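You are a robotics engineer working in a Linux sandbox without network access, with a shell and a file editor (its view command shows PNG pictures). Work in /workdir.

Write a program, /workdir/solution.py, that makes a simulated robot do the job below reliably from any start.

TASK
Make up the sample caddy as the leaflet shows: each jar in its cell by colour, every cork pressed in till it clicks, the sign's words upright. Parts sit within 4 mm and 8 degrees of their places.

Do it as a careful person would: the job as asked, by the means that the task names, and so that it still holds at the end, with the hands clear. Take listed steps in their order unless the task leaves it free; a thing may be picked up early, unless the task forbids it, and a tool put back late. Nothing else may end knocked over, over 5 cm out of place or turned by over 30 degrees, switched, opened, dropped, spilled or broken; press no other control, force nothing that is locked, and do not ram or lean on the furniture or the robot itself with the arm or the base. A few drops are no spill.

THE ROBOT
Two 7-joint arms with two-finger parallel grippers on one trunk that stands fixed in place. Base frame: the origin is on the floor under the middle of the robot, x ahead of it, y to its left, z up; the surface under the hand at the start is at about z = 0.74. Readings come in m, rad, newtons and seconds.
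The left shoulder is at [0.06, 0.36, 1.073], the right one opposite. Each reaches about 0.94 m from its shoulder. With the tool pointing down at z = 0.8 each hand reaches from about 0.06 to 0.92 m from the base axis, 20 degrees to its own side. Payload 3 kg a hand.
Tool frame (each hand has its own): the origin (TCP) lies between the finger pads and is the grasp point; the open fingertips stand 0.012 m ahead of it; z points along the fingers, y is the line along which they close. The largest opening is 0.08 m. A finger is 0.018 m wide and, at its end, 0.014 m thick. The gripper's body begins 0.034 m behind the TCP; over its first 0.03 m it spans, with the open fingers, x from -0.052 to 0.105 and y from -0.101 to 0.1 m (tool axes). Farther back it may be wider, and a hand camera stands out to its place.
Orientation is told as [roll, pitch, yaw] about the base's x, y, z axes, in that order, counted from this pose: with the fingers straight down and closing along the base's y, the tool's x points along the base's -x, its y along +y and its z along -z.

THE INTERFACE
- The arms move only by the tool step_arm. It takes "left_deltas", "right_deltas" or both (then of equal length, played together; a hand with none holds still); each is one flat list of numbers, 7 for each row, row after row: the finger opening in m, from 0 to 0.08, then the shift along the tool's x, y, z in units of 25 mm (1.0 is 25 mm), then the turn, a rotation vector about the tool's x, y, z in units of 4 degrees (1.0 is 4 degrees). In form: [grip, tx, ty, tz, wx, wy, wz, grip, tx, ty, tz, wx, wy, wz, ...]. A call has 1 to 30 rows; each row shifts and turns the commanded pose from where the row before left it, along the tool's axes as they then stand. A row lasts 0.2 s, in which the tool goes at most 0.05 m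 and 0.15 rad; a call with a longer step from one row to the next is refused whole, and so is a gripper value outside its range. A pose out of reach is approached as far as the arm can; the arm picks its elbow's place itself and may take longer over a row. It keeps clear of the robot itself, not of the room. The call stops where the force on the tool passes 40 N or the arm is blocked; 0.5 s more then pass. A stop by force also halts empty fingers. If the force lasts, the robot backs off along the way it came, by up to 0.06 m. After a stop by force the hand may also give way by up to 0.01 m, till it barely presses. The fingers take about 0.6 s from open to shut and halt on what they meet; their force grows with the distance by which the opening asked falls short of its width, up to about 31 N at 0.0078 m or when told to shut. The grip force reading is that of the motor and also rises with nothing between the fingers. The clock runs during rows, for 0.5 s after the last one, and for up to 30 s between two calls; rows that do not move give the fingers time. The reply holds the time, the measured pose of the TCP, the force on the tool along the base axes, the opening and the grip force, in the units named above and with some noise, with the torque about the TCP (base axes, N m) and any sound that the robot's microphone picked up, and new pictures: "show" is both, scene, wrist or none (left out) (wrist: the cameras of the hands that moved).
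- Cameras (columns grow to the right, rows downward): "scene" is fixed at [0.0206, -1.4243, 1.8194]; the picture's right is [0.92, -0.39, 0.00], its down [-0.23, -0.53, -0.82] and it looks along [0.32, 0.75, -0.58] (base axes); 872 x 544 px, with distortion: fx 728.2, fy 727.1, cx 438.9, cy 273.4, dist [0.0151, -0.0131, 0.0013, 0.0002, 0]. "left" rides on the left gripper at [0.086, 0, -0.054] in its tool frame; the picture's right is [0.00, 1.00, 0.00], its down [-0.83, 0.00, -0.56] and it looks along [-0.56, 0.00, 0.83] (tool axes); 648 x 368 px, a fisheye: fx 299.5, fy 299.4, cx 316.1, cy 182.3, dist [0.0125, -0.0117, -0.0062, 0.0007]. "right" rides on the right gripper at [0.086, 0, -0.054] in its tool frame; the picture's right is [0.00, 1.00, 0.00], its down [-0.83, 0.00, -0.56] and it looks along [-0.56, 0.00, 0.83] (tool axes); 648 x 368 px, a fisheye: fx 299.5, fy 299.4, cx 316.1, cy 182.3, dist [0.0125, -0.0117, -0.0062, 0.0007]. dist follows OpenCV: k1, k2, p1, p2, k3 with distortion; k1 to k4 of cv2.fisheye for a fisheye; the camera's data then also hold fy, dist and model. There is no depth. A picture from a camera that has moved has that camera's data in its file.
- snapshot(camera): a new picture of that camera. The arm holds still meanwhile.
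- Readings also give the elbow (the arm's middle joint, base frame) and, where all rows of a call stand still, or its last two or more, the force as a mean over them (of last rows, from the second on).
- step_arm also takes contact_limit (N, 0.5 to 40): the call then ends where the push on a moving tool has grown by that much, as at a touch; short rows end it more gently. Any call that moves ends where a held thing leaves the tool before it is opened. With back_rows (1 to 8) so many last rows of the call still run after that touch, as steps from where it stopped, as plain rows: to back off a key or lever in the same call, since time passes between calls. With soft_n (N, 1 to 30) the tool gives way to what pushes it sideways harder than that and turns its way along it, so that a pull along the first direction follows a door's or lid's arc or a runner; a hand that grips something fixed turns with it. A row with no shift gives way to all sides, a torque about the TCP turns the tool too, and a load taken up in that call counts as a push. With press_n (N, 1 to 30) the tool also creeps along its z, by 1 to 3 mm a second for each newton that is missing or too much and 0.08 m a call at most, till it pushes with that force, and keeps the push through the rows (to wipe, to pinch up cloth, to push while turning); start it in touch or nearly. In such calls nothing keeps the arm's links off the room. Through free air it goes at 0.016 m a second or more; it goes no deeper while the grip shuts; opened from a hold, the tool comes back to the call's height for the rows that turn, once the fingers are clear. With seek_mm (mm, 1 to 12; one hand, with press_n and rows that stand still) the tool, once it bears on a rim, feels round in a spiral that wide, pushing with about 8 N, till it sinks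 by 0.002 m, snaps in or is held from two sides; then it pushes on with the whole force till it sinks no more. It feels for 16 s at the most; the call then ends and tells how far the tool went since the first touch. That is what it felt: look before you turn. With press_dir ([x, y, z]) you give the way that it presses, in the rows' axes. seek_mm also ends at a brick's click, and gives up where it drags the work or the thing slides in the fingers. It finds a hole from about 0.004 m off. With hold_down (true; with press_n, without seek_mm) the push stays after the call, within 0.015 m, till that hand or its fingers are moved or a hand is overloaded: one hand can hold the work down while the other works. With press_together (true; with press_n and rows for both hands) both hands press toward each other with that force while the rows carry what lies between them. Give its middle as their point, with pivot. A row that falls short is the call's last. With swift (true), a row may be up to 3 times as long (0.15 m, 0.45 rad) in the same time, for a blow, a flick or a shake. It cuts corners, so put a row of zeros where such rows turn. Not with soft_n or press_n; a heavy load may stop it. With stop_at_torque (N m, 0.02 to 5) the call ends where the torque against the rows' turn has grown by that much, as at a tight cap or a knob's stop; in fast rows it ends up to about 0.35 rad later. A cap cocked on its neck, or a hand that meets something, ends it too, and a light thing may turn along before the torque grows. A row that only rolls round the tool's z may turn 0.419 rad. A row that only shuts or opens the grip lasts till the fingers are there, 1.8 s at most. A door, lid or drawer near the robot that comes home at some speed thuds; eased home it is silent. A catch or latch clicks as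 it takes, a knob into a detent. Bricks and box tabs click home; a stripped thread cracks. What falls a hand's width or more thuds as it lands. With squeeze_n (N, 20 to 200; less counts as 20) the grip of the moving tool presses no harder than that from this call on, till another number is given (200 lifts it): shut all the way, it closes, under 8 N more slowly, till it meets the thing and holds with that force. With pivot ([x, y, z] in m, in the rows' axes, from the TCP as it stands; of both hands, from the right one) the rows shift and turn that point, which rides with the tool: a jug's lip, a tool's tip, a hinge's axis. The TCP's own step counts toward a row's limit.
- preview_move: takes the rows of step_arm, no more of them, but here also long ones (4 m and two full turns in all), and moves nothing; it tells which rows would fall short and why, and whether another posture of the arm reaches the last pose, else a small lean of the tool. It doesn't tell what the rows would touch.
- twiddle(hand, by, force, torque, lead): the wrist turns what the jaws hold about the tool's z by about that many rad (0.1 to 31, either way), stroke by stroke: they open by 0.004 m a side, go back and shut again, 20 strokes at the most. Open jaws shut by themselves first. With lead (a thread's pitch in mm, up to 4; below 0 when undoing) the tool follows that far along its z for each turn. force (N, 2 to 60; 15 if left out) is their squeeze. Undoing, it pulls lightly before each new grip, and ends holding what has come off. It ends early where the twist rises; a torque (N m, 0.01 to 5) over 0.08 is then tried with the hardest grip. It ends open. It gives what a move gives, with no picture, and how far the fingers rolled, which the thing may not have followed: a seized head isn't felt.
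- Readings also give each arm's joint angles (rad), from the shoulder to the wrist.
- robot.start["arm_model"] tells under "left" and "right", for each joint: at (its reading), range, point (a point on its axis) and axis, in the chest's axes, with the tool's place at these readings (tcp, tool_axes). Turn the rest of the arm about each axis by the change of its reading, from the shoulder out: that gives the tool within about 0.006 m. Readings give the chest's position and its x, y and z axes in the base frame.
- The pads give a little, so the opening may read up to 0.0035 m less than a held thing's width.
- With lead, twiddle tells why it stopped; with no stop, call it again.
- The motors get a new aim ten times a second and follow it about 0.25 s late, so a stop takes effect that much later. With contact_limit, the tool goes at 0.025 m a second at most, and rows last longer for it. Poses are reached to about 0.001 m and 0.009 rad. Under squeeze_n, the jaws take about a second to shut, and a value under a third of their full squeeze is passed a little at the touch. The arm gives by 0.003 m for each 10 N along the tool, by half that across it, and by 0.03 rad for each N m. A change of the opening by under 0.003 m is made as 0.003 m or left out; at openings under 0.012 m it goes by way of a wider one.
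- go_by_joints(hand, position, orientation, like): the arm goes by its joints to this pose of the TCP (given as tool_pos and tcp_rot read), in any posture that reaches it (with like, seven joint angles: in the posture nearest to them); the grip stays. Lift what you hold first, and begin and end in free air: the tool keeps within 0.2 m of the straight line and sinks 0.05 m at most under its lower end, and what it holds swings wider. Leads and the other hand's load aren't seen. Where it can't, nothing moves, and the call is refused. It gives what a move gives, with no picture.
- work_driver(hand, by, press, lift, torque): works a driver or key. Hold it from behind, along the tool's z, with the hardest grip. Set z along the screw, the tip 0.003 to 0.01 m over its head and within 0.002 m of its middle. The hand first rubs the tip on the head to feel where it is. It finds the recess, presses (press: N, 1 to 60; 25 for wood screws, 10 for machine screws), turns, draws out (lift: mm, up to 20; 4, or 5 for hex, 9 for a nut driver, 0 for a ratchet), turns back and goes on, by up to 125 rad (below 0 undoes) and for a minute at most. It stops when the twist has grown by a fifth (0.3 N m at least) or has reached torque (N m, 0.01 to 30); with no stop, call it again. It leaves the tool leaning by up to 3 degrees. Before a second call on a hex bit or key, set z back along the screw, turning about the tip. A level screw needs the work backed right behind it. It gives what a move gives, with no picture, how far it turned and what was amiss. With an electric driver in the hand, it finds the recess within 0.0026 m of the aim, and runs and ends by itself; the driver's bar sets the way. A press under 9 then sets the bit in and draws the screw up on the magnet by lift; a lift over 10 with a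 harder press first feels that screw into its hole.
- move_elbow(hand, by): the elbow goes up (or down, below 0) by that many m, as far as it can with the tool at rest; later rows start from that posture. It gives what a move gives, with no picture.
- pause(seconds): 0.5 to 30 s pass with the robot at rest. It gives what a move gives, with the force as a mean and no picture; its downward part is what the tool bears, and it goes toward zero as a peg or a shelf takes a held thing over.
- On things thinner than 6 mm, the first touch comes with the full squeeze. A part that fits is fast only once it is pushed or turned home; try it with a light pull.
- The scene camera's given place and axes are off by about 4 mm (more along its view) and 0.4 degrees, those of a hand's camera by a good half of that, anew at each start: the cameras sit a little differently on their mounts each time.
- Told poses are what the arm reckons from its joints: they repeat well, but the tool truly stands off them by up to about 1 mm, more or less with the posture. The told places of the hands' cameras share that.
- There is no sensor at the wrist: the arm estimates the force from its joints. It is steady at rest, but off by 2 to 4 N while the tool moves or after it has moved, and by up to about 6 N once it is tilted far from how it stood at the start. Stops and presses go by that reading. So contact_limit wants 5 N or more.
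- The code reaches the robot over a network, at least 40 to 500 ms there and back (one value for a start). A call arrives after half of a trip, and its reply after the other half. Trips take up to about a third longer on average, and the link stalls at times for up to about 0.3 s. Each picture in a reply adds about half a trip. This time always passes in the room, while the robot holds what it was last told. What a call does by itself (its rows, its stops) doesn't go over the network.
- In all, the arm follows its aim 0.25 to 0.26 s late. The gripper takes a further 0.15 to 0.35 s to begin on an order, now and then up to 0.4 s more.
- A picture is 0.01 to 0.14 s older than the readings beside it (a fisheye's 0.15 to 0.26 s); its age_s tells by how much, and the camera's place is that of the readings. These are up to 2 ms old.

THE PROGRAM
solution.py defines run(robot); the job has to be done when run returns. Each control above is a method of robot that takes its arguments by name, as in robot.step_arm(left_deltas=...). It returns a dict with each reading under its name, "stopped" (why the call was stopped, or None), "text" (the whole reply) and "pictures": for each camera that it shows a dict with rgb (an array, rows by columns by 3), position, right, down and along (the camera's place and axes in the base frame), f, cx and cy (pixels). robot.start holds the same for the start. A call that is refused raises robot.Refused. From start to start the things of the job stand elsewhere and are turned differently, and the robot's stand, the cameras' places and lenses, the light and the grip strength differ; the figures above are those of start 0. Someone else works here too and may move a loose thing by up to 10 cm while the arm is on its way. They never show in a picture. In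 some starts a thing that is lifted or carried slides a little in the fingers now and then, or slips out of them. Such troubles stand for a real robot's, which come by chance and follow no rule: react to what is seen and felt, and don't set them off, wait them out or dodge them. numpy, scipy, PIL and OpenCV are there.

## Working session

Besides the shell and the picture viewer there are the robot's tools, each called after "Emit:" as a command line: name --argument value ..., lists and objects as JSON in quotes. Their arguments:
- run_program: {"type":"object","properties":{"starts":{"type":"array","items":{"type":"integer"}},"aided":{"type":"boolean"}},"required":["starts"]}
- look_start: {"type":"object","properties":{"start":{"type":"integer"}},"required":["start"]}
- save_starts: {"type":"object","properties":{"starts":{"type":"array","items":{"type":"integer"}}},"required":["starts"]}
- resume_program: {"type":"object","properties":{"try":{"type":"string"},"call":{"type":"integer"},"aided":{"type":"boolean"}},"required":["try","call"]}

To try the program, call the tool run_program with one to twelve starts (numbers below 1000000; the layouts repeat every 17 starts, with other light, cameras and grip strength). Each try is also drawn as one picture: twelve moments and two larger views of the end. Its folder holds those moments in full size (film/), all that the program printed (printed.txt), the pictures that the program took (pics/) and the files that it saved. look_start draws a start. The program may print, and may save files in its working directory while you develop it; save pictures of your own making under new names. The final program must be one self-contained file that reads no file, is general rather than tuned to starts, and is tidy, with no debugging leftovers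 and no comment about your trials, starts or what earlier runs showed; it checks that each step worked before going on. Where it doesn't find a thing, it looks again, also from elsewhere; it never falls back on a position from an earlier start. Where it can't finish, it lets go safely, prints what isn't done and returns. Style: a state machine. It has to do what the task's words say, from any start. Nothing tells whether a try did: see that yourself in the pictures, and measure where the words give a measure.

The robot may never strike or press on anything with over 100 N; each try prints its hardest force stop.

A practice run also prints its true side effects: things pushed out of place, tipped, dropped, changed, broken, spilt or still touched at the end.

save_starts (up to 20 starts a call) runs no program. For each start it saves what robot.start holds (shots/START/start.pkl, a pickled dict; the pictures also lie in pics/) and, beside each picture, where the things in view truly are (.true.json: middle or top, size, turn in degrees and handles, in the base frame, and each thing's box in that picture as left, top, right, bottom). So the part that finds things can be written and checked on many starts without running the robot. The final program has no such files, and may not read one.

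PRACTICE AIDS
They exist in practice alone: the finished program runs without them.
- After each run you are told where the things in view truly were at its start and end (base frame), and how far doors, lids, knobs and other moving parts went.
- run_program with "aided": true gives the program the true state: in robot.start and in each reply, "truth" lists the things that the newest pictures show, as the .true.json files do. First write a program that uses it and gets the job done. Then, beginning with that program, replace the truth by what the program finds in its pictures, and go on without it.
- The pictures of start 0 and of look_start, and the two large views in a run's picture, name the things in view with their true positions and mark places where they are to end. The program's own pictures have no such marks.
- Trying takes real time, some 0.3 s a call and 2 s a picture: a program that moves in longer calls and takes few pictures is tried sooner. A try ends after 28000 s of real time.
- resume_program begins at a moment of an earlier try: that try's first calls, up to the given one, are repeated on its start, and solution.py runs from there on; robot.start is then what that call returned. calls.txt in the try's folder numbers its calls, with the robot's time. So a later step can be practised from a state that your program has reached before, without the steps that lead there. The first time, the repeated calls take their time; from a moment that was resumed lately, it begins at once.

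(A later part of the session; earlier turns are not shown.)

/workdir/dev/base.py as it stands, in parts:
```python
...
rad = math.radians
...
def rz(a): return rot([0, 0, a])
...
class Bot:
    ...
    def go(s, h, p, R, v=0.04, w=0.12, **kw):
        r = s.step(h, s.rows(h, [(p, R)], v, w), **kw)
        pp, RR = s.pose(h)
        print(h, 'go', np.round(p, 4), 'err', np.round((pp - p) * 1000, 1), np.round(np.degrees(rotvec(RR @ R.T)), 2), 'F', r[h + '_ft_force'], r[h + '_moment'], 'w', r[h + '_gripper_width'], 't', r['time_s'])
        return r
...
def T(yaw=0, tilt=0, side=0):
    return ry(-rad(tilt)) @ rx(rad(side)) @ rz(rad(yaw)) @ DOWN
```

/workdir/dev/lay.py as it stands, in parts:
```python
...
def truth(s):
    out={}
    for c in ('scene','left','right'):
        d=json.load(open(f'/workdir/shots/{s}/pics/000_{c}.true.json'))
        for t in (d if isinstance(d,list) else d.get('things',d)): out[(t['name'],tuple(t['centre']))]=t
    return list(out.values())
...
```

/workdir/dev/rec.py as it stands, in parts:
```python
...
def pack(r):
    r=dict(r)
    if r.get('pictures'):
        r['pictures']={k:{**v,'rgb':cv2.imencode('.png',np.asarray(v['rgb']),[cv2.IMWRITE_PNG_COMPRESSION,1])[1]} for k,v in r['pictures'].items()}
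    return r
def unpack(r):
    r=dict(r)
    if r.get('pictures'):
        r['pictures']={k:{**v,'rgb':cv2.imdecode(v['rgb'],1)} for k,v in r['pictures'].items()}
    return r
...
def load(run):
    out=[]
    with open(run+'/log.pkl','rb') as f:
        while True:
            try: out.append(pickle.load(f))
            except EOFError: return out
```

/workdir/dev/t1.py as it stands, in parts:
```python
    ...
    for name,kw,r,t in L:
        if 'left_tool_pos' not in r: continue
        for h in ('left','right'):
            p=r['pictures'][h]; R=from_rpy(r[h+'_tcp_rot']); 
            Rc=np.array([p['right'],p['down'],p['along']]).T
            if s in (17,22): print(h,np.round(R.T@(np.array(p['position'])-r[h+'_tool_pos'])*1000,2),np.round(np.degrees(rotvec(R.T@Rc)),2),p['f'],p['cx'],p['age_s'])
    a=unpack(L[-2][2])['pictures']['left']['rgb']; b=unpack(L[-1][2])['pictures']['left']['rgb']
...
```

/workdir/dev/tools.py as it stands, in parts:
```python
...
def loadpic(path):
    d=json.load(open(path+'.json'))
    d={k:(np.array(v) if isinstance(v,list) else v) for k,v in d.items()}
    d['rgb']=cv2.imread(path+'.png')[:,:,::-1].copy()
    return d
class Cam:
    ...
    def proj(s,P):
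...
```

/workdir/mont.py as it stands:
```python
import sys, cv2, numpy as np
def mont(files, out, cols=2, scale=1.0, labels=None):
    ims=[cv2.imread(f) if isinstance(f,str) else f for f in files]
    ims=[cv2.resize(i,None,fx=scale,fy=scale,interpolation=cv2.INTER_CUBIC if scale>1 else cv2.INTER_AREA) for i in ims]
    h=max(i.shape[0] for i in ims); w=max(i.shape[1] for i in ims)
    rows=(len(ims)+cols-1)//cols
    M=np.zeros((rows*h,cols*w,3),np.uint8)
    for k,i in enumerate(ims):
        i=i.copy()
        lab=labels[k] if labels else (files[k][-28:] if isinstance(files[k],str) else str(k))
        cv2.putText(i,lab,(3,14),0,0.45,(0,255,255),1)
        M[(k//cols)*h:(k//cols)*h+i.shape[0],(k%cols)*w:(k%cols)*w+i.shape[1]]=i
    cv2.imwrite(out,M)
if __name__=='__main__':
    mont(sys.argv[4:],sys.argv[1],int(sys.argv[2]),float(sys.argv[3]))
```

View /workdir/v/a.png

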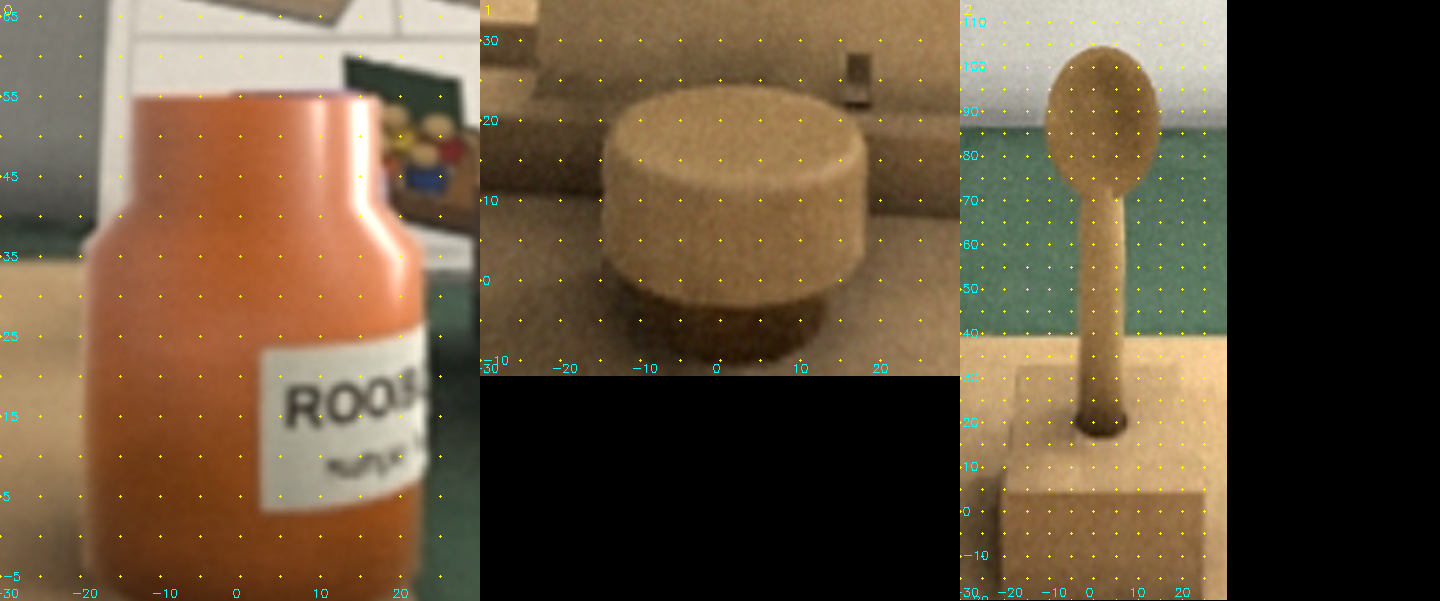

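```bash
cd /workdir/dev; cat > t3.py <<'E'
from rec import *; from base import *; from tools import *
from lay import truth
import collections
D=collections.defaultdict(list)
JN=['green','yellow','red','purple','orange','blue']
def pics(s):
    for h in ('left','right'): yield h,loadpic(f'../shots/{s}/pics/000_{h}')
for s in range(17):
  tr=truth(s)
  for h,p in pics(s):
    c=Cam(p); hsv=cv2.cvtColor(cv2.GaussianBlur(c.rgb,(0,0),1).astype(np.float32)/255,cv2.COLOR_RGB2HSV)
    def samp(name,P):
        uv=c.proj(np.array(P)).reshape(-1,2)
        if (uv[:,1]>245).any() or (uv[:,1]<3).any() or (np.abs(uv[:,0]-320)>270).any(): return
        v=hsv[uv[:,1].astype(int),uv[:,0].astype(int)].copy(); 
        if name=='red': v[:,0]=(v[:,0]+180)%360-180
        D[name].append(np.median(v,0))
    g=np.mgrid[-1:1:5j,-1:1:5j,-1:1:5j].reshape(3,-1).T
    j=0
    for t in tr:
        C=np.array(t['centre'])
        if 'jar' in t['name']: samp(JN[j],C+g*0.013); j+=1
        if 'cork' in t['name']: samp('cork',C+[0,0,.011]+g*[.008,.008,0])
        if 'caddy' in t['name']:
            R=rz(rad(t['yaw'])); samp('floor',C+[0,0,-.008]+(g*[.03,.01,0]+[-.016,-.007,0])@R.T); samp('wood',C+[0,0,.022]+(g*[.012,.05,0]+[.078,0,0])@R.T)
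        if 'sign' in t['name']: samp('board',[C[0]-.2,C[1]-.05,.748]+g*[.04,.1,0]); samp('sign',C+g*[0,.04,.02]+[0,0,.01]); samp('table',[C[0]-.33,C[1]-.05,.74]+g*[.03,.1,0]);samp('table2',[.5,.2,.74]+g*[.02,.1,0])
for k,v in D.items():
    v=np.array(v); print('%-7s %2d'%(k,len(v)),'H',np.round(np.percentile(v[:,0],[0,10,50,90,100])),'S',np.round(np.percentile(v[:,1],[0,10,50,90,100]),2),'V',np.round(np.percentile(v[:,2],[0,10,50,90,100]),2))
E
python3 t3.py
```

```text
floor   27 H [ 24.  52. 180. 216. 240.] S [0.03 0.04 0.07 0.14 0.21] V [0.06 0.08 0.14 0.16 0.17]
green   19 H [105. 107. 117. 124. 125.] S [0.41 0.43 0.52 0.54 0.55] V [0.2  0.26 0.31 0.35 0.37]
red     16 H [-2.  2.  4.  5.  6.] S [0.54 0.58 0.77 0.82 0.82] V [0.35 0.38 0.46 0.5  0.56]
orange  21 H [22. 23. 24. 26. 27.] S [0.65 0.74 0.84 0.87 0.88] V [0.41 0.44 0.55 0.67 0.73]
table2  18 H [104. 116. 133. 148. 160.] S [0.23 0.24 0.26 0.31 0.32] V [0.24 0.26 0.28 0.32 0.34]
cork    79 H [30. 33. 36. 39. 40.] S [0.29 0.37 0.44 0.49 0.51] V [0.39 0.53 0.67 0.79 0.96]
wood    17 H [27. 28. 31. 31. 32.] S [0.34 0.4  0.54 0.59 0.61] V [0.33 0.33 0.39 0.5  0.54]
purple  14 H [261. 263. 272. 283. 284.] S [0.3  0.31 0.37 0.49 0.51] V [0.23 0.28 0.32 0.37 0.42]
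blue     7 H [221. 221. 222. 224. 224.] S [0.47 0.48 0.55 0.59 0.6 ] V [0.29 0.29 0.36 0.43 0.46]
board   17 H [32. 34. 36. 38. 39.] S [0.3  0.35 0.4  0.43 0.44] V [0.55 0.58 0.68 0.8  0.84]
table   11 H [131. 132. 136. 144. 154.] S [0.24 0.24 0.26 0.27 0.28] V [0.31 0.35 0.4  0.52 0.55]
yellow   5 H [43. 44. 45. 48. 49.] S [0.74 0.75 0.76 0.82 0.85] V [0.47 0.5  0.55 0.63 0.64]
```

```bash
cd /workdir/src; cat > a_geom.py <<'E'
"""Makes up the sample caddy as the leaflet shows it.

The job is a state machine (class Job): survey the table, bring the caddy within reach
of both arms, then put in the dividers, the jars, the corks, the spoon and the sign.
Things are found by laying their known edges over the pictures of the hand cameras.
Poses are 4 x 4 matrices in the base frame; lengths are in m, angles in degrees unless
they belong to a rotation vector or a joint.
"""
import enum
import functools
import itertools
import math

import cv2
import numpy as np
from scipy.spatial.transform import Rotation

cv2.setNumThreads(1)


# ------------------------------------------------------------------ poses

X, Y, Z = np.eye(3)


def unit(vectors):
    vectors = np.asarray(vectors, float)
    return vectors / (np.linalg.norm(vectors, axis=-1, keepdims=True) + 1e-12)


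def rotation(vector):
    return cv2.Rodrigues(np.asarray(vector, float))[0]


def rotation_vector(matrix):
    return Rotation.from_matrix(matrix).as_rotvec()


def frame(position=(0, 0, 0), axes=np.eye(3)):
    pose = np.eye(4)
    pose[:3, :3], pose[:3, 3] = axes, position
    return pose


def shift(x, y, z):
    return frame((x, y, z))


def turn(axis, degrees):
    return frame(axes=rotation(np.asarray(axis) * math.radians(degrees)))


def inverse(pose):
    return frame(-pose[:3, :3].T @ pose[:3, 3], pose[:3, :3].T)


def apply(pose, points):
    return np.asarray(points, float) @ pose[:3, :3].T + pose[:3, 3]


def origin(pose):
    return pose[:3, 3]


def moved(pose, offset):
    return frame(origin(pose) + offset, pose[:3, :3])


def placed(pose, position):
    return frame(position, pose[:3, :3])


def heading(vector):
    return math.degrees(math.atan2(vector[1], vector[0]))


def angle(a, b):
    return math.degrees(math.acos(np.clip(unit(a) @ unit(b), -1, 1)))


def wrapped(degrees):
    return (degrees + 180) % 360 - 180


def grid(reach, step):
    """Offsets that fill a box of the given half sizes."""
    lines = [np.arange(-round(r / step), round(r / step) + 1) * step for r in reach]
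    return np.stack(np.meshgrid(*lines, indexing="ij"), -1).reshape(-1, 3)


def tool_pose(position, yaw=0.0, lean=0.0, toward=0.0):
    """The fingers point down, turned by yaw, their tips then swung toward a heading."""
    swing = turn(Z, toward) @ turn(Y, -lean) @ turn(Z, -toward)
    return placed(swing @ turn(Z, yaw) @ turn(Y, 180), position)


E
cat > b_shapes.py <<'E'
# ------------------------------------------------------------------ shapes

def box(xs, ys, zs):
    return np.array([sorted(xs), sorted(ys), sorted(zs)], float).T


def path(*corners):
    return list(zip(corners, corners[1:]))


def rectangle(xs, ys, z):
    (x0, x1), (y0, y1) = xs, ys
    return path((x0, y0, z), (x1, y0, z), (x1, y1, z), (x0, y1, z), (x0, y0, z))


def box_edges(solid):
    """The top rim and the upright edges of a box that stands on something."""
    xs, ys, (bottom, top) = solid.T
    return rectangle(xs, ys, top) + [((x, y, bottom), (x, y, top)) for x in xs for y in ys]


def circle(x, y, z, radius):
    return path(*[(x + radius * math.cos(a), y + radius * math.sin(a), z)
                  for a in np.linspace(0, 2 * math.pi, 17)])


def along_lines(lines, step):
    """Points spread over straight lines, and the direction of the line at each."""
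    points, directions = [np.zeros((0, 3))], [np.zeros((0, 3))]
    for start, end in np.array(lines, float).reshape(-1, 2, 3):
        count = max(1, round(np.linalg.norm(end - start) / step))
        points.append(start + np.outer(np.arange(1, count + 1) / (count + 1), end - start))
        directions.append(np.tile(unit(end - start), (count, 1)))
    return np.vstack(points), np.vstack(directions)


class Blocks:
    """A shape made of boxes, with the straight edges that show in a picture."""

    def __init__(self, boxes, lines=(), step=0.005):
        self.boxes = np.array(boxes)
        self.points, self.directions = along_lines(lines, step)
        low, high = self.boxes[:, 0].min(0), self.boxes[:, 1].max(0)
        self.centre, self.radius = (low + high) / 2, np.linalg.norm(high - low) / 2

    def outline(self, eye):
        shown = ~self.hides(self.points, eye, -0.0002)
        return self.points[shown], self.directions[shown]

    def hides(self, points, eye, margin):
        rays = (eye - points)[:, None] + 1e-12
        low = (self.boxes[:, 0] - margin - points[:, None]) / rays
        high = (self.boxes[:, 1] + margin - points[:, None]) / rays
        enter, leave = np.minimum(low, high).max(2), np.maximum(low, high).min(2)
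        return ((enter < leave) & (leave > 0) & (enter < 1)).any(1)

    def distance(self, points):
        out = np.maximum(self.boxes[:, 0] - points[:, None], points[:, None] - self.boxes[:, 1])
        return (np.linalg.norm(np.maximum(out, 0), axis=2) + np.minimum(out.max(2), 0)).min(1)


class Plate(Blocks):
    """A thin plate that stands on its long edge, along x; only its silhouette is trusted."""

    def __init__(self, length, height, notches=()):
        self.length, self.height = length, height
        self.notches = notches
        super().__init__([box((-length / 2, length / 2), (-0.0015, 0.0015), (0, height))])
        self.centre = np.array([0, 0, height / 2])
        rim = path(*[(x * length / 2, 0, z * height)
                     for x, z in ((-1, 0), (1, 0), (1, 1), (-1, 1), (-1, 0))])
        self.points, self.directions = along_lines(rim, 0.003)
        self.normals = np.cross(Y, self.directions)

    def outline(self, eye):
        side = 0.0015 * Y * np.sign(eye[1])
        facing = ((eye - self.points) * self.normals).sum(1, keepdims=True) > 0
        points = self.points + np.where(facing, -side, side)
        if abs(eye[1]) > 0.01:
            return points, self.directions
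        facing = facing[:, 0]
        return (np.vstack([self.points[facing] + 0.0015 * Y, self.points[facing] - 0.0015 * Y]),
                np.vstack([self.directions[facing]] * 2))


class Lathe:
    """A round shape about z, given by its profile and the rings (radius, height) that show."""

    def __init__(self, profile, rings, step=0.003):
        self.radii, self.heights = np.array(profile, float).T
        self.height, self.width = self.heights[-1], 2 * self.radii.max()
        self.centre = np.array([0, 0, self.height / 2])
        self.radius = math.hypot(self.height, self.width) / 2
        flank, slope = along_lines(path(*[(r, 0, z) for r, z in profile]), step)
        steep = slope[:, 2] > 0.6
        self.flank, self.slope = flank[steep], slope[steep]
        spots = np.array([(r, z, a) for r, z in rings
                          for a in np.arange(0, 2 * math.pi - 1e-6, 2 * math.pi / round(5 * r / step))])
        r, z, a = spots.T
        self.points = np.c_[r * np.cos(a), r * np.sin(a), z]
        self.directions = np.c_[-np.sin(a), np.cos(a), 0 * a]

    def outline(self, eye):
        (r, _, z), (dr, _, dz) = self.flank.T, self.slope.T
        cosine = (r + dr / dz * (eye[2] - z)) / (math.hypot(eye[0], eye[1]) + 1e-9)
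        r, z, dr, dz, cosine = (np.tile(v[abs(cosine) < 0.9], 2) for v in (r, z, dr, dz, cosine))
        a = math.atan2(eye[1], eye[0]) + np.arccos(cosine) * np.repeat([1, -1], len(r) // 2)
        points = np.vstack([self.points, np.c_[r * np.cos(a), r * np.sin(a), z]])
        directions = np.vstack([self.directions, np.c_[dr * np.cos(a), dr * np.sin(a), dz]])
        shown = ~self.hides(points, eye, -0.0003)
        return points[shown], directions[shown]

    def hides(self, points, eye, margin):
        rays = unit(eye - points)
        nearest = ((self.centre - points) * rays).sum(1, keepdims=True)
        steps = np.maximum(nearest - self.radius, 0) + self.radius * np.linspace(0.04, 2, 20)
        probes = points[:, None] + steps[..., None] * rays[:, None]
        return (self.distance(probes) < margin).any(1)

    def distance(self, points):
        z = points[..., 2]
        out = np.hypot(points[..., 0], points[..., 1]) - np.interp(z, self.heights, self.radii)
        beyond = np.maximum(-z, z - self.height)
        return np.where((out > 0) & (beyond > 0), np.hypot(out, beyond), np.maximum(out, beyond))


E
cat > c_parts.py <<'E'
# ------------------------------------------------------------------ the things of the job

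TABLE = 0.740
BOARD = 0.748

# The caddy's frame lies on the table under its middle: x toward the spoon, y toward the sign.
CADDY_FLOOR, CADDY_TOP = 0.014, 0.044
CAVITY_X, CAVITY_Y = (-0.088, 0.056), (-0.055, 0.040)
CAVITY_MIDDLE = (-0.016, -0.0075)
CELL_PITCH = 0.049
SLOT_MIDDLE = (-0.016, 0.056)
SPOON_HOLE = (0.080, -0.0075)

# The leaflet's view from above: (column from the spoon's end, row from the sign's side).
CELLS = {"red": (0, 0), "yellow": (1, 0), "green": (2, 0),
         "blue": (0, 1), "orange": (1, 1), "purple": (2, 1)}

# Middle and half width of the hue in degrees, then the ranges of saturation and value.
COLOURS = {
    "red": (1, 12, (0.50, 1), (0.12, 1)),
    "orange": (23, 8, (0.68, 1), (0.25, 1)),
    "yellow": (49, 10, (0.62, 1), (0.20, 1)),
    "green": (118, 22, (0.39, 1), (0.10, 1)),
    "blue": (222, 18, (0.35, 1), (0.12, 1)),
    "purple": (277, 28, (0.22, 1), (0.10, 1)),
    "tan": (34, 12, (0.20, 0.66), (0.25, 1)),
    "table": (135, 55, (0.10, 0.45), (0.08, 1)),
    "dark": (0, 180, (0, 0.35), (0, 0.22)),
}


def caddy_shape():
    xs, ys, up = (-0.098, 0.098), (-0.065, 0.065), (0, CADDY_TOP)
    walls = [box(xs, ys, (0, CADDY_FLOOR))]
    walls += [box(xs, pair, up) for pair in zip(ys, CAVITY_Y)]
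    walls += [box(pair, ys, up) for pair in zip(xs, CAVITY_X)]
    (x, y), half = SLOT_MIDDLE, np.array([-1, 1])
    lines = rectangle(xs, ys, CADDY_TOP) + rectangle(CAVITY_X, CAVITY_Y, CADDY_TOP)
    lines += rectangle(x + 0.0655 * half, y + 0.0019 * half, CADDY_TOP)
    lines += rectangle(CAVITY_X, CAVITY_Y, CADDY_FLOOR) + circle(*SPOON_HOLE, CADDY_TOP, 0.0055)
    return Blocks(walls, lines)


def rack_shape():
    """The rack's frame lies on its board under the sign, with the axes of the plates."""
    rails = [box((-0.08, 0.08), (y - 0.009, y + 0.009), (0, height))
             for y, height in ((0, 0.025), (-0.045, 0.012), (-0.09, 0.012), (-0.135, 0.012))]
    solids = rails + [box((0.133, 0.167), (-0.067, -0.033), (0, 0.025))]
    board = box((-0.095, 0.205), (-0.26, 0.04), (TABLE - BOARD, 0))
    return Blocks(solids + [board], sum(map(box_edges, solids + [board]), []), 0.008)


@functools.lru_cache(maxsize=None)
def hand_shape(opening_mm):
    """The fingers, the gripper's body, its camera and the wrist, in the tool frame."""
    solids = [box((-0.034, 0.034), (-0.103, 0.103), (-0.11, -0.034)),
              box((0.034, 0.105), (-0.02, 0.02), (-0.08, -0.036)),
              box((-0.052, 0.052), (-0.052, 0.052), (-0.26, -0.07))]
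    for side in (-1, 1):
        for across, zs in (((0, 0.014), (-0.012, 0.012)), ((0.004, 0.022), (-0.023, -0.012)),
                           ((0.010, 0.030), (-0.034, -0.023))):
            solids.append(box((-0.009, 0.009), side * (np.add(across, opening_mm / 2000)), zs))
    return Blocks(solids)


CADDY = caddy_shape()
RACK = rack_shape()
LONG_DIVIDER = Plate(0.151, 0.040)
SHORT_DIVIDER = Plate(0.102, 0.040)
SIGN = Plate(0.130, 0.115)
JAR = Lathe([(0.0195, 0), (0.021, 0.002), (0.021, 0.0405), (0.0154, 0.0465), (0.0154, 0.060)],
            [(0.0205, 0.0005), (0.0154, 0.060), (0.012, 0.060)])
CORK = Lathe([(0.0112, 0), (0.012, 0.009), (0.016, 0.0091), (0.016, 0.0215), (0.0147, 0.023)],
             [(0.0112, 0), (0.0158, 0.0091), (0.0155, 0.0225)], 0.0025)
SPOON = Lathe([(0.002, 0), (0.005, 0.004), (0.005, 0.075), (0.012, 0.085), (0.012, 0.099), (0.003, 0.109)],
              [(0.003, 0.001)])


E
cat > d_vision.py <<'E'
# ------------------------------------------------------------------ seeing

def sample(image, pixels, method=cv2.INTER_LINEAR):
    """An image's values at pixels given as an array of rows by columns by two."""
    return cv2.remap(image, np.ascontiguousarray(pixels, np.float32), None, method)


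class View:
    """One picture of a hand camera. `blockers` are the (shape, pose) pairs of the hands."""

    def __init__(self, picture, mount, blockers):
        self.rgb = np.asarray(picture["rgb"])
        axes = Rotation.from_matrix(np.array([picture[k] for k in ("right", "down", "along")]).T)
        self.told = frame(picture["position"], axes.as_matrix())
        self.camera = self.told @ mount
        self.focal = np.array([picture["f"], picture["fy"]])
        self.middle = np.array([picture["cx"], picture["cy"]])
        self.distortion = picture["dist"]
        self.blockers = blockers

    @property
    def eye(self):
        return origin(self.camera)

    def project(self, points):
        local = (points - self.eye) @ self.camera[:3, :3]
        out = np.hypot(local[..., 0], local[..., 1]) + 1e-12
        off_axis = np.minimum(np.arctan2(out, local[..., 2]), 1.3)
        bent = off_axis * np.polyval([*self.distortion[::-1], 1], off_axis ** 2)
        return local[..., :2] * (bent / out)[..., None] * self.focal + self.middle

    def linearised(self, points):
        """The pixels of points, and how they move with a shift (point, base axis, pixel axis)."""
        pixels = self.project(points[:, None] + np.vstack([np.zeros(3), 1e-4 * np.eye(3)]))
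        return pixels[:, 0], (pixels[:, 1:] - pixels[:, :1]) / 1e-4

    def shows(self, points, others=()):
        """Which points lie in the lens's circle with no hand or other thing before them."""
        half = np.array(self.rgb.shape[1::-1]) / 2
        off = self.project(points) - half
        shown = (abs(off) < half - 4).all(1) & (np.linalg.norm(off, axis=1) < 0.93 * half[0])
        for things, margin in ((self.blockers, 0.003), (others, 0.0)):
            for shape, pose in things:
                if shown.any():
                    back = inverse(pose)
                    shown[shown] = ~shape.hides(apply(back, points[shown]), apply(back, self.eye), margin)
        return shown

    def edges_of(self, shape, pose, others=()):
        """The shape's visible edge points, with pixels, pixel shifts and normals in the picture."""
        points, directions = shape.outline(apply(inverse(pose), self.eye))
        points, directions = apply(pose, points), directions @ pose[:3, :3].T
        shown = self.shows(points, others)
        pixels, shifts = self.linearised(points[shown])
        along = unit(np.einsum("pa,pab->pb", directions[shown], shifts))
        return points[shown], pixels, shifts, np.c_[-along[:, 1], along[:, 0]]

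    @functools.cached_property
    def smooth(self):
        return cv2.GaussianBlur(self.rgb.astype(np.float32), (0, 0), 0.7)

    @functools.cached_property
    def edge_field(self):
        """Cosine and sine of twice the gradient's direction, fading where the picture is flat."""
        light = np.log(self.smooth + 25)
        dx, dy = (cv2.Sobel(light, -1, *order, scale=1 / 8) for order in ((1, 0), (0, 1)))
        tensor = np.dstack([(dx * dx).sum(2), (dy * dy).sum(2), (dx * dy).sum(2)])
        xx, yy, xy = cv2.split(cv2.GaussianBlur(tensor, (0, 0), 0.7))
        return np.dstack([xx - yy, 2 * xy]) / (xx + yy + 0.035 ** 2)[..., None]

    def has_colour(self, points, colour):
        middle, width, saturation, value = COLOURS[colour]
        found = sample(self.smooth, self.project(points)) / 255
        h, s, v = cv2.split(cv2.cvtColor(found, cv2.COLOR_RGB2HSV))
        return ((abs(wrapped(h - middle)) <= width) & (s >= saturation[0]) & (s <= saturation[1])
                & (v >= value[0]) & (v <= value[1]))

    def nearest_edges(self, pixels, normals, reach):
        """How far along its normal the picture's edge lies from each pixel, and its contrast."""
        steps = np.arange(-reach - 1.5, reach + 1.6, 0.25)
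        profile = sample(self.smooth, pixels[:, None] + normals[:, None] * steps[:, None], cv2.INTER_CUBIC)
        contrast = np.linalg.norm(profile[:, 6:] - profile[:, :-6], axis=2)
        before, here, after = contrast[:, :-2], contrast[:, 1:-1], contrast[:, 2:]
        steps = steps[4:-4]
        merit = np.sqrt(here) * np.exp(-0.5 * (steps / reach) ** 2) * (here >= before) * (here > after)
        pick = np.arange(len(pixels)), merit.argmax(1)
        bend = np.minimum(before[pick] - 2 * here[pick] + after[pick], -1e-6)
        return steps[pick[1]] + 0.125 * (before[pick] - after[pick]) / bend, here[pick] * (merit[pick] > 0)


def match(shape, pose, views, offsets=np.zeros((1, 3)), others=()):
    """How well the pictures show the shape's edges, from 0 to 1, for each offset of the pose."""
    total, count = np.zeros(len(offsets)), 0
    for view in views:
        _, pixels, shifts, normals = view.edges_of(shape, pose, others)
        if len(pixels):
            spots = pixels + (offsets @ shifts.transpose(1, 0, 2).reshape(3, -1)).reshape(len(offsets), -1, 2)
            wanted = np.c_[normals[:, 0] ** 2 - normals[:, 1] ** 2, 2 * normals.prod(1)]
            total += sample(view.edge_field, spots).reshape(len(offsets), -1) @ wanted.ravel()
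            count += len(pixels)
    return total / (count + 10)


def search(shape, poses, views, offsets, others=()):
    """The best (match, pose) among the poses, each tried at all the offsets."""
    best = -1.0, poses[0]
    for pose in poses:
        scores = match(shape, pose, views, offsets, others)
        if scores.max() > best[0]:
            best = scores.max(), moved(pose, offsets[scores.argmax()])
    return best


def edge_equations(shape, pose, view, others, reach):
    """Points, pixel misses and the misses' gradients, weighted against stray edges."""
    points, pixels, shifts, normals = view.edges_of(shape, pose, others)
    if not len(points):
        return points, np.zeros(0), points
    miss, contrast = view.nearest_edges(pixels, normals, reach)
    weight = np.clip(contrast / 25 - 0.15, 0, 1) / np.sqrt(1 + (miss / (0.3 * reach)) ** 2) / reach
    return points, miss * weight, np.einsum("pab,pb->pa", shifts, normals) * weight[:, None]


def twisted(pose, about, twist):
    """The pose after a shift and a turn that are given in the frame `about`."""
    return about @ frame(twist[:3], rotation(twist[3:])) @ inverse(about) @ pose


def twist_rows(points, gradients, about):
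    axes = about[:3, :3]
    return np.hstack([gradients @ axes, np.cross(points - origin(about), gradients) @ axes])


def fit(shape, pose, views, freedom, axes=np.eye(3), others=(), reaches=(4, 3, 2, 2, 1.5, 1.5)):
    """Lays the shape's edges on those of the pictures.

    `freedom` tells how far the shape may shift along and turn about `axes`.
    """
    spread = np.r_[freedom[:3], np.radians(freedom[3:])]
    start, gone = pose, np.zeros(6)
    about = frame(apply(pose, shape.centre), axes)
    for reach in reaches:
        points, misses, gradients = (np.concatenate(part) for part in zip(
            *(edge_equations(shape, pose, view, others, reach) for view in views)))
        rows = twist_rows(points, gradients, about) * spread
        gone += np.linalg.solve(rows.T @ rows + np.eye(6), rows.T @ misses - gone)
        pose = twisted(start, about, gone * spread)
    return pose


def colour_map(views, colour, height, step=0.005):
    """Spots over the work area, and at each the share of the pictures that show the colour."""
    xs, ys = np.arange(0.30, 1.05, step), np.arange(-0.62, 0.70, step)
    spots = np.stack(np.meshgrid(xs, ys, [height], indexing="ij"), -1)[:, :, 0]
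    votes, weights = np.zeros(spots.shape[:2]), np.zeros(spots.shape[:2])
    for view in views:
        steepness = unit(view.eye - spots)[..., 2]
        weight = steepness ** 4 * (steepness > 0.55)
        weight[weight > 0] *= view.shows(spots[weight > 0])
        votes += weight * view.has_colour(spots, colour)
        weights += weight
    return spots, votes / (weights + 0.01)


def peaks(spots, share, size, count, least):
    """The spots about which a patch of that size is richest, the best first."""
    step = spots[1, 0, 0] - spots[0, 0, 0]
    share = cv2.GaussianBlur(share, (0, 0), size / step / 3)
    found = []
    while len(found) < count and share.max() > least:
        found.append(spots.reshape(-1, 3)[share.argmax()])
        share[np.linalg.norm(spots - found[-1], axis=2) < size] = 0
    return found


def best_views(views, point, count=3):
    """The pictures that show a point from nearest by."""
    around = point + grid((0.02, 0.02, 0), 0.02)
    merit = [view.shows(around).mean() / np.linalg.norm(view.eye - point) ** 2 for view in views]
    return [views[i] for i in np.argsort(merit)[::-1][:count] if merit[i] > 0.3 * max(merit)]


E
cat > ../dev/vz.py <<'E'
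import sys,glob,os,time
sys.path.insert(0,'/workdir'); sys.path.insert(0,'/workdir/dev')
os.environ['OPENBLAS_NUM_THREADS']='1'
for f in sorted(glob.glob('/workdir/src/[a-z]_*.py')): exec(compile(open(f).read(),f,'exec'))
from rec import load,unpack
from mont import mont
np.set_printoptions(precision=4,suppress=True,linewidth=160)
def tpose(r,h): return frame(r[h+'_tool_pos'],Rotation.from_euler('xyz',r[h+'_tcp_rot']).as_matrix()@np.diag([-1.,1,-1]))
def views_of(r,mounts=None):
    r=unpack(r); bl=[(hand_shape(round(r[h+'_gripper_width']*1000)),tpose(r,h)) for h in ('left','right')]
    out=[]
    for h in ('left','right'):
        if h in (r.get('pictures') or {}):
            v=View(r['pictures'][h],np.eye(4) if mounts is None else mounts[h],bl); v.side=h; v.tool=tpose(r,h); out.append(v)
    return out
def draw(view,things,scale=2,crop=None,gain=1.3,others=(),rot=True):
    im=cv2.resize(np.clip(view.rgb[:,:,::-1]*gain,0,255).astype(np.uint8),None,fx=scale,fy=scale,interpolation=cv2.INTER_CUBIC)
    allp=[]
    for shape,pose in things:
        px=view.edges_of(shape,pose,others)[1]; allp.append(px)
        for u in px: cv2.circle(im,tuple(int(x*16) for x in (u+.5)*scale-.5),12,(255,255,0),-1,16,4)
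    if crop:
        c=view.project(apply(things[0][1],things[0][0].centre)[None])[0]
        w,h=crop if isinstance(crop,tuple) else (crop,crop)
        im=cv2.getRectSubPix(im,(int(w*scale),int(h*scale)),tuple(float(x) for x in np.round(c*scale)))
    return cv2.rotate(im,cv2.ROTATE_180) if rot else im
def truths(L,i=None):
    out={}
    for l in (L[:5] if i is None else [L[i]]):
        for t in l[2].get('truth',[]):
            if not any(n==t['name'] and np.linalg.norm(np.subtract(c,t['centre']))<.01 for n,c in out): out[(t['name'],tuple(t['centre']))]=t
    return list(out.values())
def ortho(view,z,xr,yr,res=.001,gain=1.2):
    xs=np.arange(xr[1],xr[0],-res); ys=np.arange(yr[1],yr[0],-res)
    P=np.stack(np.meshgrid(xs,ys,[z],indexing='ij'),-1)[:,:,0]
    return np.clip(sample(view.rgb[:,:,::-1].copy(),view.project(P))*gain,0,255).astype(np.uint8)
E
cd ../dev; cat > t4.py <<'E'
from vz import *
L=load('../runs/007_start27'); V=sum([views_of(l[2]) for l in L[1:5]],[])
v=V[5]
S=[t for t in truths(L) if 'sign' in t['name']][0]['centre']
P=frame([S[0],S[1],BOARD])@turn(Z,-90)
a=draw(v,[(RACK,P)],2.5,(380,368))
H=hand_shape(80); B=Blocks(H.boxes[:1].tolist()+H.boxes[3:].tolist(),sum([box_edges(b)+rectangle(*b.T[:2],b[0,2]) for b in list(H.boxes[3:])+[H.boxes[0]]],[]),0.001)
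v=V[6]; bl=v.blockers; v.blockers=[]
b=draw(v,[(B,v.tool)],2.5)[:400,:900]
mont([a,b],'../v/a.png',2)
E
python3 t4.py
```

```text
(no output)
```

View /workdir/v/a.png

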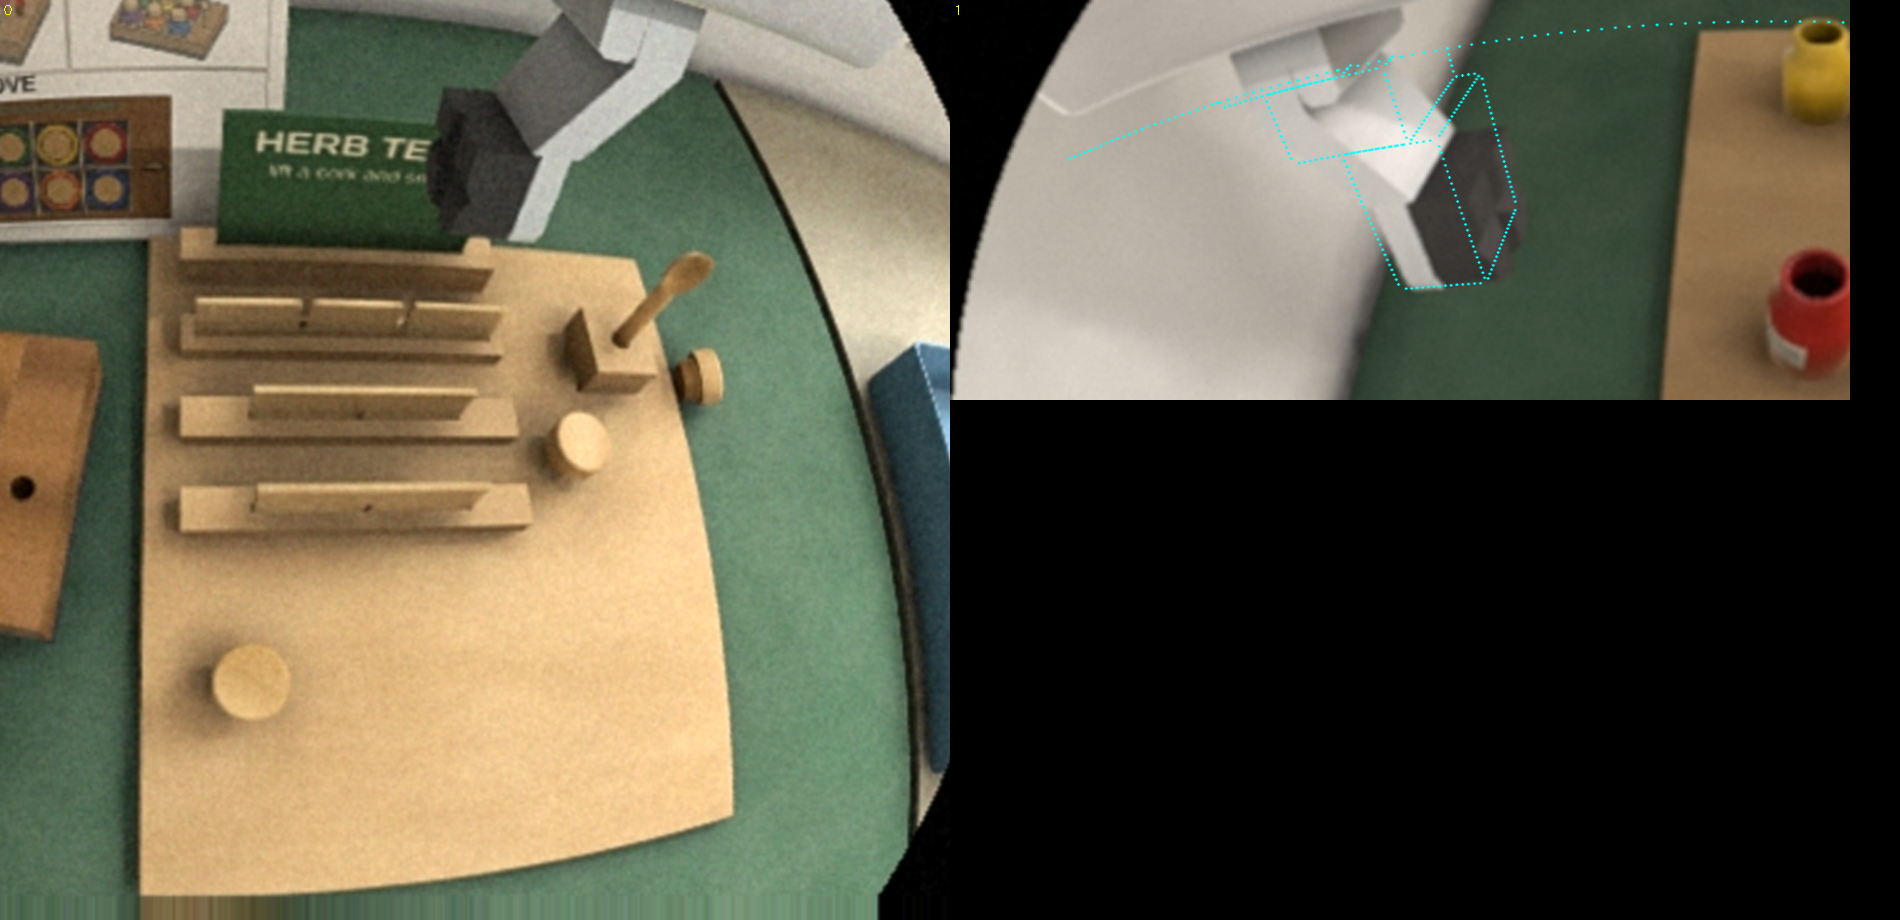

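```bash
cd /workdir/dev; python3 - <<'E'
import re
p='/workdir/src/b_shapes.py'; s=open(p).read()
s=s.replace("(leave > 0) & (enter < 1)","(leave > 0) & (leave < 1)"); open(p,'w').write(s)
p='/workdir/src/c_parts.py'; s=open(p).read()
s=s.replace("""(((0, 0.014), (-0.012, 0.012)), ((0.004, 0.022), (-0.023, -0.012)),
                           ((0.010, 0.030), (-0.034, -0.023)))""","""(((0, 0.0145), (-0.007, 0.012)), ((0.004, 0.023), (-0.014, -0.003)),
                           ((0.010, 0.036), (-0.034, -0.011)))"""); open(p,'w').write(s)
E
cat > t4.py <<'E'
from vz import *
L=load('../runs/007_start27'); V=sum([views_of(l[2]) for l in L[1:5]],[])
v=V[5]
S=[t for t in truths(L) if 'sign' in t['name']][0]['centre']
P=frame([S[0],S[1],BOARD])@turn(Z,-90)
a=draw(v,[(RACK,P)],2.5,(300,368))
H=hand_shape(80); B=Blocks(H.boxes[:1].tolist()+H.boxes[3:].tolist(),sum([box_edges(b)+rectangle(*b.T[:2],b[0,2]) for b in list(H.boxes[3:])+[H.boxes[0]]],[]),0.001)
v=V[6]; bl=v.blockers; v.blockers=[]
b=draw(v,[(B,v.tool)],2.5)[:320,150:700]
v=V[5]; v.blockers=[]
c=draw(v,[(B,v.tool)],2.5)[:320,900:1450]
cv2.imwrite('../v/a.png',np.hstack([a[:900],np.vstack([b,c,np.zeros((260,550,3),np.uint8)])]))
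E
python3 t4.py
```

```text
(no output)
```

View /workdir/v/a.png

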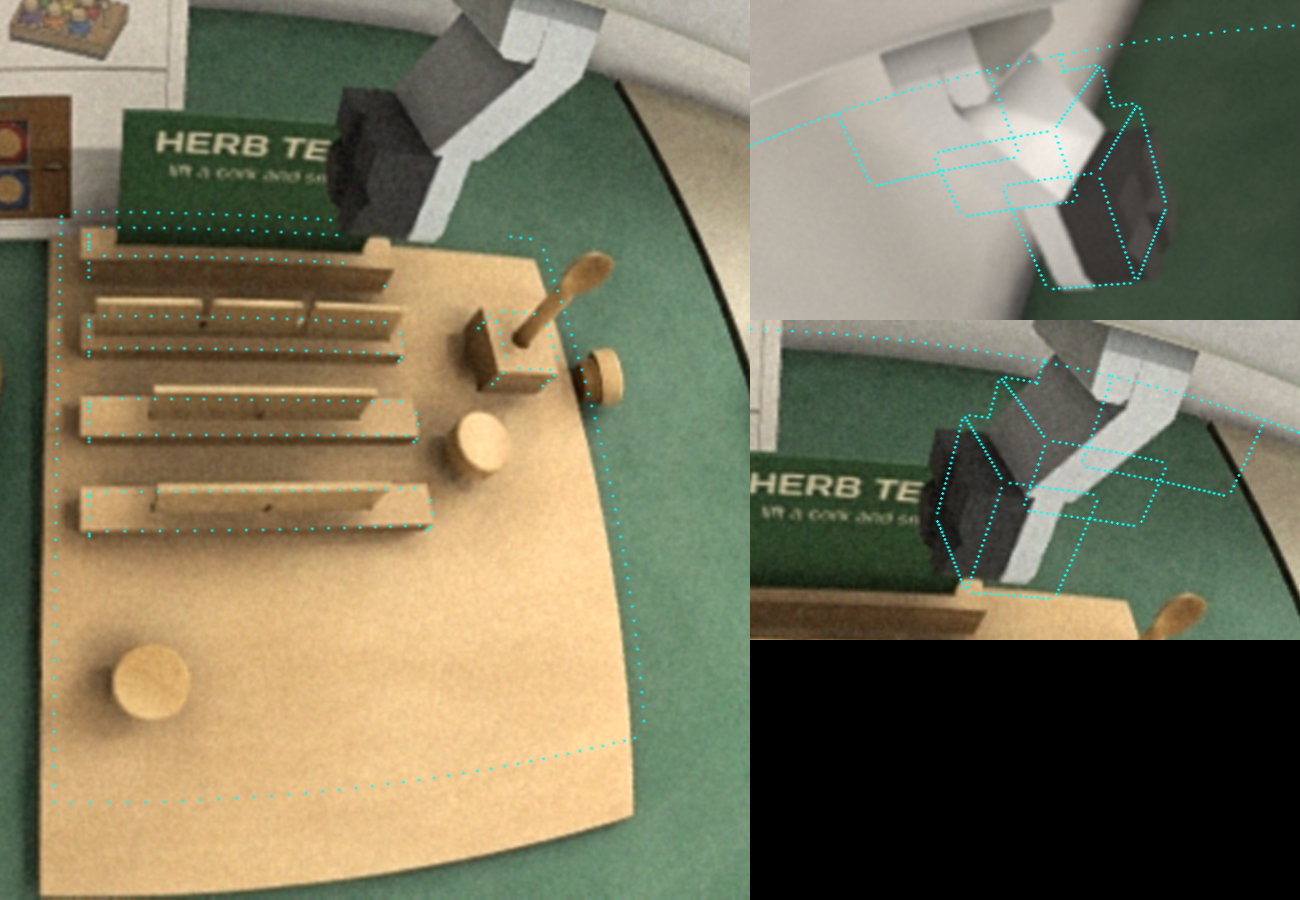

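```bash
cd /workdir; grep -i -A3 -m6 "preview\|fall\|short" runs/002_start15/printed.txt | cut -c1-420 | head -24; echo ....; grep TEXT runs/00[3-6]*/printed.txt | cut -c1-700 | sort | uniq | head -20; echo ...; head -40 runs/004_start15/printed.txt | cut -c1-170
```

```text
....
runs/005_start9/printed.txt:   TEXT ['stops so far: 1, the hardest at 44 N', 'stopped in row 3 (right hand): the force on the tool passed its limit at 44 N (the readings are from after the stop); the commanded pose is now the measured one']
runs/005_start9/printed.txt:   TEXT ['stops so far: 1, the hardest at 44 N']
runs/006_start9/printed.txt:   TEXT ["stopped in row 4 (right hand): the force on the tool changed by as much as was asked; the commanded pose now lies on the row's line, as far along as the tool got"]
runs/006_start9/printed.txt:   TEXT ["stopped in row 5 (right hand): the force on the tool changed by as much as was asked; the commanded pose now lies on the row's line, as far along as the tool got"]
runs/006_start9/printed.txt:   TEXT ['the right tool went since the first touch: [-0.0004, -0.0008, -0.0279]', 'stopped in row 2 (right hand): it sank and bears again, or is held from two sides; the commanded pose is now the measured one']
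...
left go [0.68 0.07 0.85] err [ 0.4  0.6 -0.3] [0.17 0.17 0.1 ] F [-0.9, -0.1, -0.7] w 0.08 t 3.4
a [0.6804, 0.0706, 0.8497] [-0.003, 0.003, -1.569] [-0.9, -0.1, -0.7] [0.12, 0.1, 0.07] 3.4
zero [0.6801, 0.0704, 0.8491] [-0.002, 0.002, -1.568] [-0.6, 0.0, -0.9] [0.13, 0.08, 0.04] 4.3
zero [0.68, 0.0704, 0.8491] [-0.002, 0.002, -1.568] [-0.6, 0.0, -0.9] [0.13, 0.08, 0.03] 5.2
zero [0.6801, 0.0704, 0.8491] [-0.002, 0.002, -1.568] [-0.6, -0.1, -0.8] [0.14, 0.08, 0.04] 6.2
y+0.2 [0.6801, 0.0704, 0.8491] [-0.002, 0.002, -1.568] [-0.6, 0.0, -0.8] [0.13, 0.08, 0.03] 7.0
y+0.2 [0.6801, 0.0704, 0.8491] [-0.002, 0.002, -1.568] [-0.6, -0.1, -0.8] [0.13, 0.07, 0.04] 7.9
y+0.2 [0.6801, 0.0704, 0.8491] [-0.002, 0.002, -1.568] [-0.6, 0.0, -0.8] [0.13, 0.09, 0.05] 8.8
y+0.2 [0.6807, 0.0704, 0.8496] [-0.002, 0.002, -1.568] [-0.6, -0.5, -0.8] [0.18, 0.02, 0.0] 9.6
y+0.2 [0.6807, 0.0705, 0.8496] [-0.002, 0.002, -1.568] [-0.6, -0.5, -0.8] [0.18, 0.02, -0.01] 10.5
y-0.2 [0.6807, 0.0705, 0.8496] [-0.002, 0.002, -1.568] [-0.5, -0.5, -0.7] [0.18, 0.02, 0.0] 11.3
y-0.2 [0.6807, 0.0705, 0.8496] [-0.002, 0.002, -1.568] [-0.5, -0.5, -0.8] [0.18, 0.01, 0.0] 12.2
y-0.2 [0.6807, 0.0705, 0.8496] [-0.002, 0.002, -1.568] [-0.5, -0.5, -0.7] [0.17, 0.01, 0.0] 13.1
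y-0.2 [0.6799, 0.07, 0.8494] [-0.002, 0.002, -1.568] [-0.4, -0.4, -0.5] [0.17, 0.11, -0.01] 13.9
y-0.2 [0.68, 0.07, 0.8495] [-0.002, 0.002, -1.568] [-0.5, -0.4, -0.6] [0.17, 0.11, -0.02] 14.8
wz+ [0.68, 0.0701, 0.8495] [-0.002, 0.002, -1.576] [-0.2, -0.4, -0.4] [0.18, 0.17, -0.08] 15.6
wz+ [0.68, 0.0701, 0.8494] [-0.002, 0.002, -1.576] [-0.3, -0.4, -0.5] [0.19, 0.18, -0.08] 16.4
wz+ [0.68, 0.0701, 0.8495] [-0.002, 0.002, -1.576] [-0.3, -0.4, -0.5] [0.18, 0.17, -0.09] 17.3
wz+ [0.6801, 0.0701, 0.8496] [-0.002, 0.002, -1.585] [-0.3, -0.6, -0.5] [0.19, 0.18, -0.15] 18.2
wz- [0.68, 0.0701, 0.8495] [-0.002, 0.002, -1.585] [-0.3, -0.6, -0.6] [0.19, 0.19, -0.15] 19.0
wz- [0.6801, 0.0701, 0.8495] [-0.002, 0.002, -1.576] [-0.1, -0.6, -0.6] [0.23, 0.16, -0.11] 19.9
wz- [0.6801, 0.0701, 0.8495] [-0.002, 0.002, -1.576] [-0.1, -0.6, -0.6] [0.24, 0.16, -0.11] 20.7
wz- [0.6801, 0.0701, 0.8495] [-0.002, 0.002, -1.576] [-0.1, -0.6, -0.6] [0.24, 0.16, -0.11] 21.6
z+2 [0.6801, 0.0699, 0.847] [-0.002, 0.002, -1.576] [0.0, -0.1, -0.6] [0.13, 0.11, 0.01] 22.4
z+2 [0.6799, 0.07, 0.8452] [-0.004, 0.002, -1.576] [0.4, -0.3, -0.3] [0.21, 0.06, 0.02] 23.4
z+2 [0.68, 0.0698, 0.843] [-0.004, 0.002, -1.576] [0.3, -0.1, -0.3] [0.15, 0.04, -0.05] 24.3
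z+2 [0.68, 0.07, 0.8409] [-0.004, 0.002, -1.576] [0.4, -0.2, -0.3] [0.1, 0.06, -0.1] 25.1
left go [0.68 0.07 0.85] err [-0.3  0.5 -0.4] [0.06 0.11 0.22] F [0.1, -0.3, -1.2] w 0.08 t 26.0
left go [0.68 0.07 0.85] err [-0.2 -0.1  1.3] [0.06 0.   0.22] F [0.0, -0.2, -1.0] w 0.08 t 26.9
left go [0.68 0.07 0.85] err [ 0.1 -0.3 -0.3] [-0.4  -0.23 -0.3 ] F [0.0, -0.4, -1.2] w 0.08 t 27.7
left go [0.68 0.07 0.85] err [ 0.4 -0.3  0. ] [0.11 0.   0.33] F [0.0, -0.4, -1.0] w 0.08 t 28.6
left grip 0.0 -> 0.0 26.3 [0.0, -0.3, -1.0] t 30.0
left go [ 0.786 -0.012  0.81 ] err [-8.7  6.1  2.5] [ 0.11 -0.11 -0.18] F [-1.1, -0.7, -0.4] w 0.0 t 31.8
left go [ 0.786 -0.012  0.78 ] err [-8.7  6.5 27.9] [ 0.17 -0.17 -0.18] F [-0.3, -0.2, -0.1] w 0.0 t 33.2
touch [0.7773, -0.0055, 0.8079] [0.003, 0.003, -1.574] [-0.3, -0.2, -0.1] [-0.05, -0.03, 0.0] 33.2
left go [ 0.786 -0.012  0.83 ] err [ -8.4   6.3 -19. ] [ 0.17 -0.11 -0.18] F [-0.9, 0.0, -0.1] w 0.0 t 34.1
left grip 0.04 -> 0.0401 0.0 [-0.8, 0.1, -0.2] t 35.5
left go [0.686 0.068 0.82 ] err [-0.1 -1.1 -0.7] [-0.    0.11  0.27] F [-1.9, -0.2, -0.8] w 0.0401 t 38.1
left go [0.686 0.068 0.77 ] err [0.2 0.1 1. ] [-0.23  0.   -0.07] F [0.0, 0.9, -0.1] w 0.0401 t 40.4
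before [0.6862, 0.0681, 0.771] [0.0, -0.004, -1.572] [-0.1, 0.9, -0.1] [-0.16, 0.09, -0.16] 42.0grep: runs/002_start15/printed.txt: No such file or directory
```

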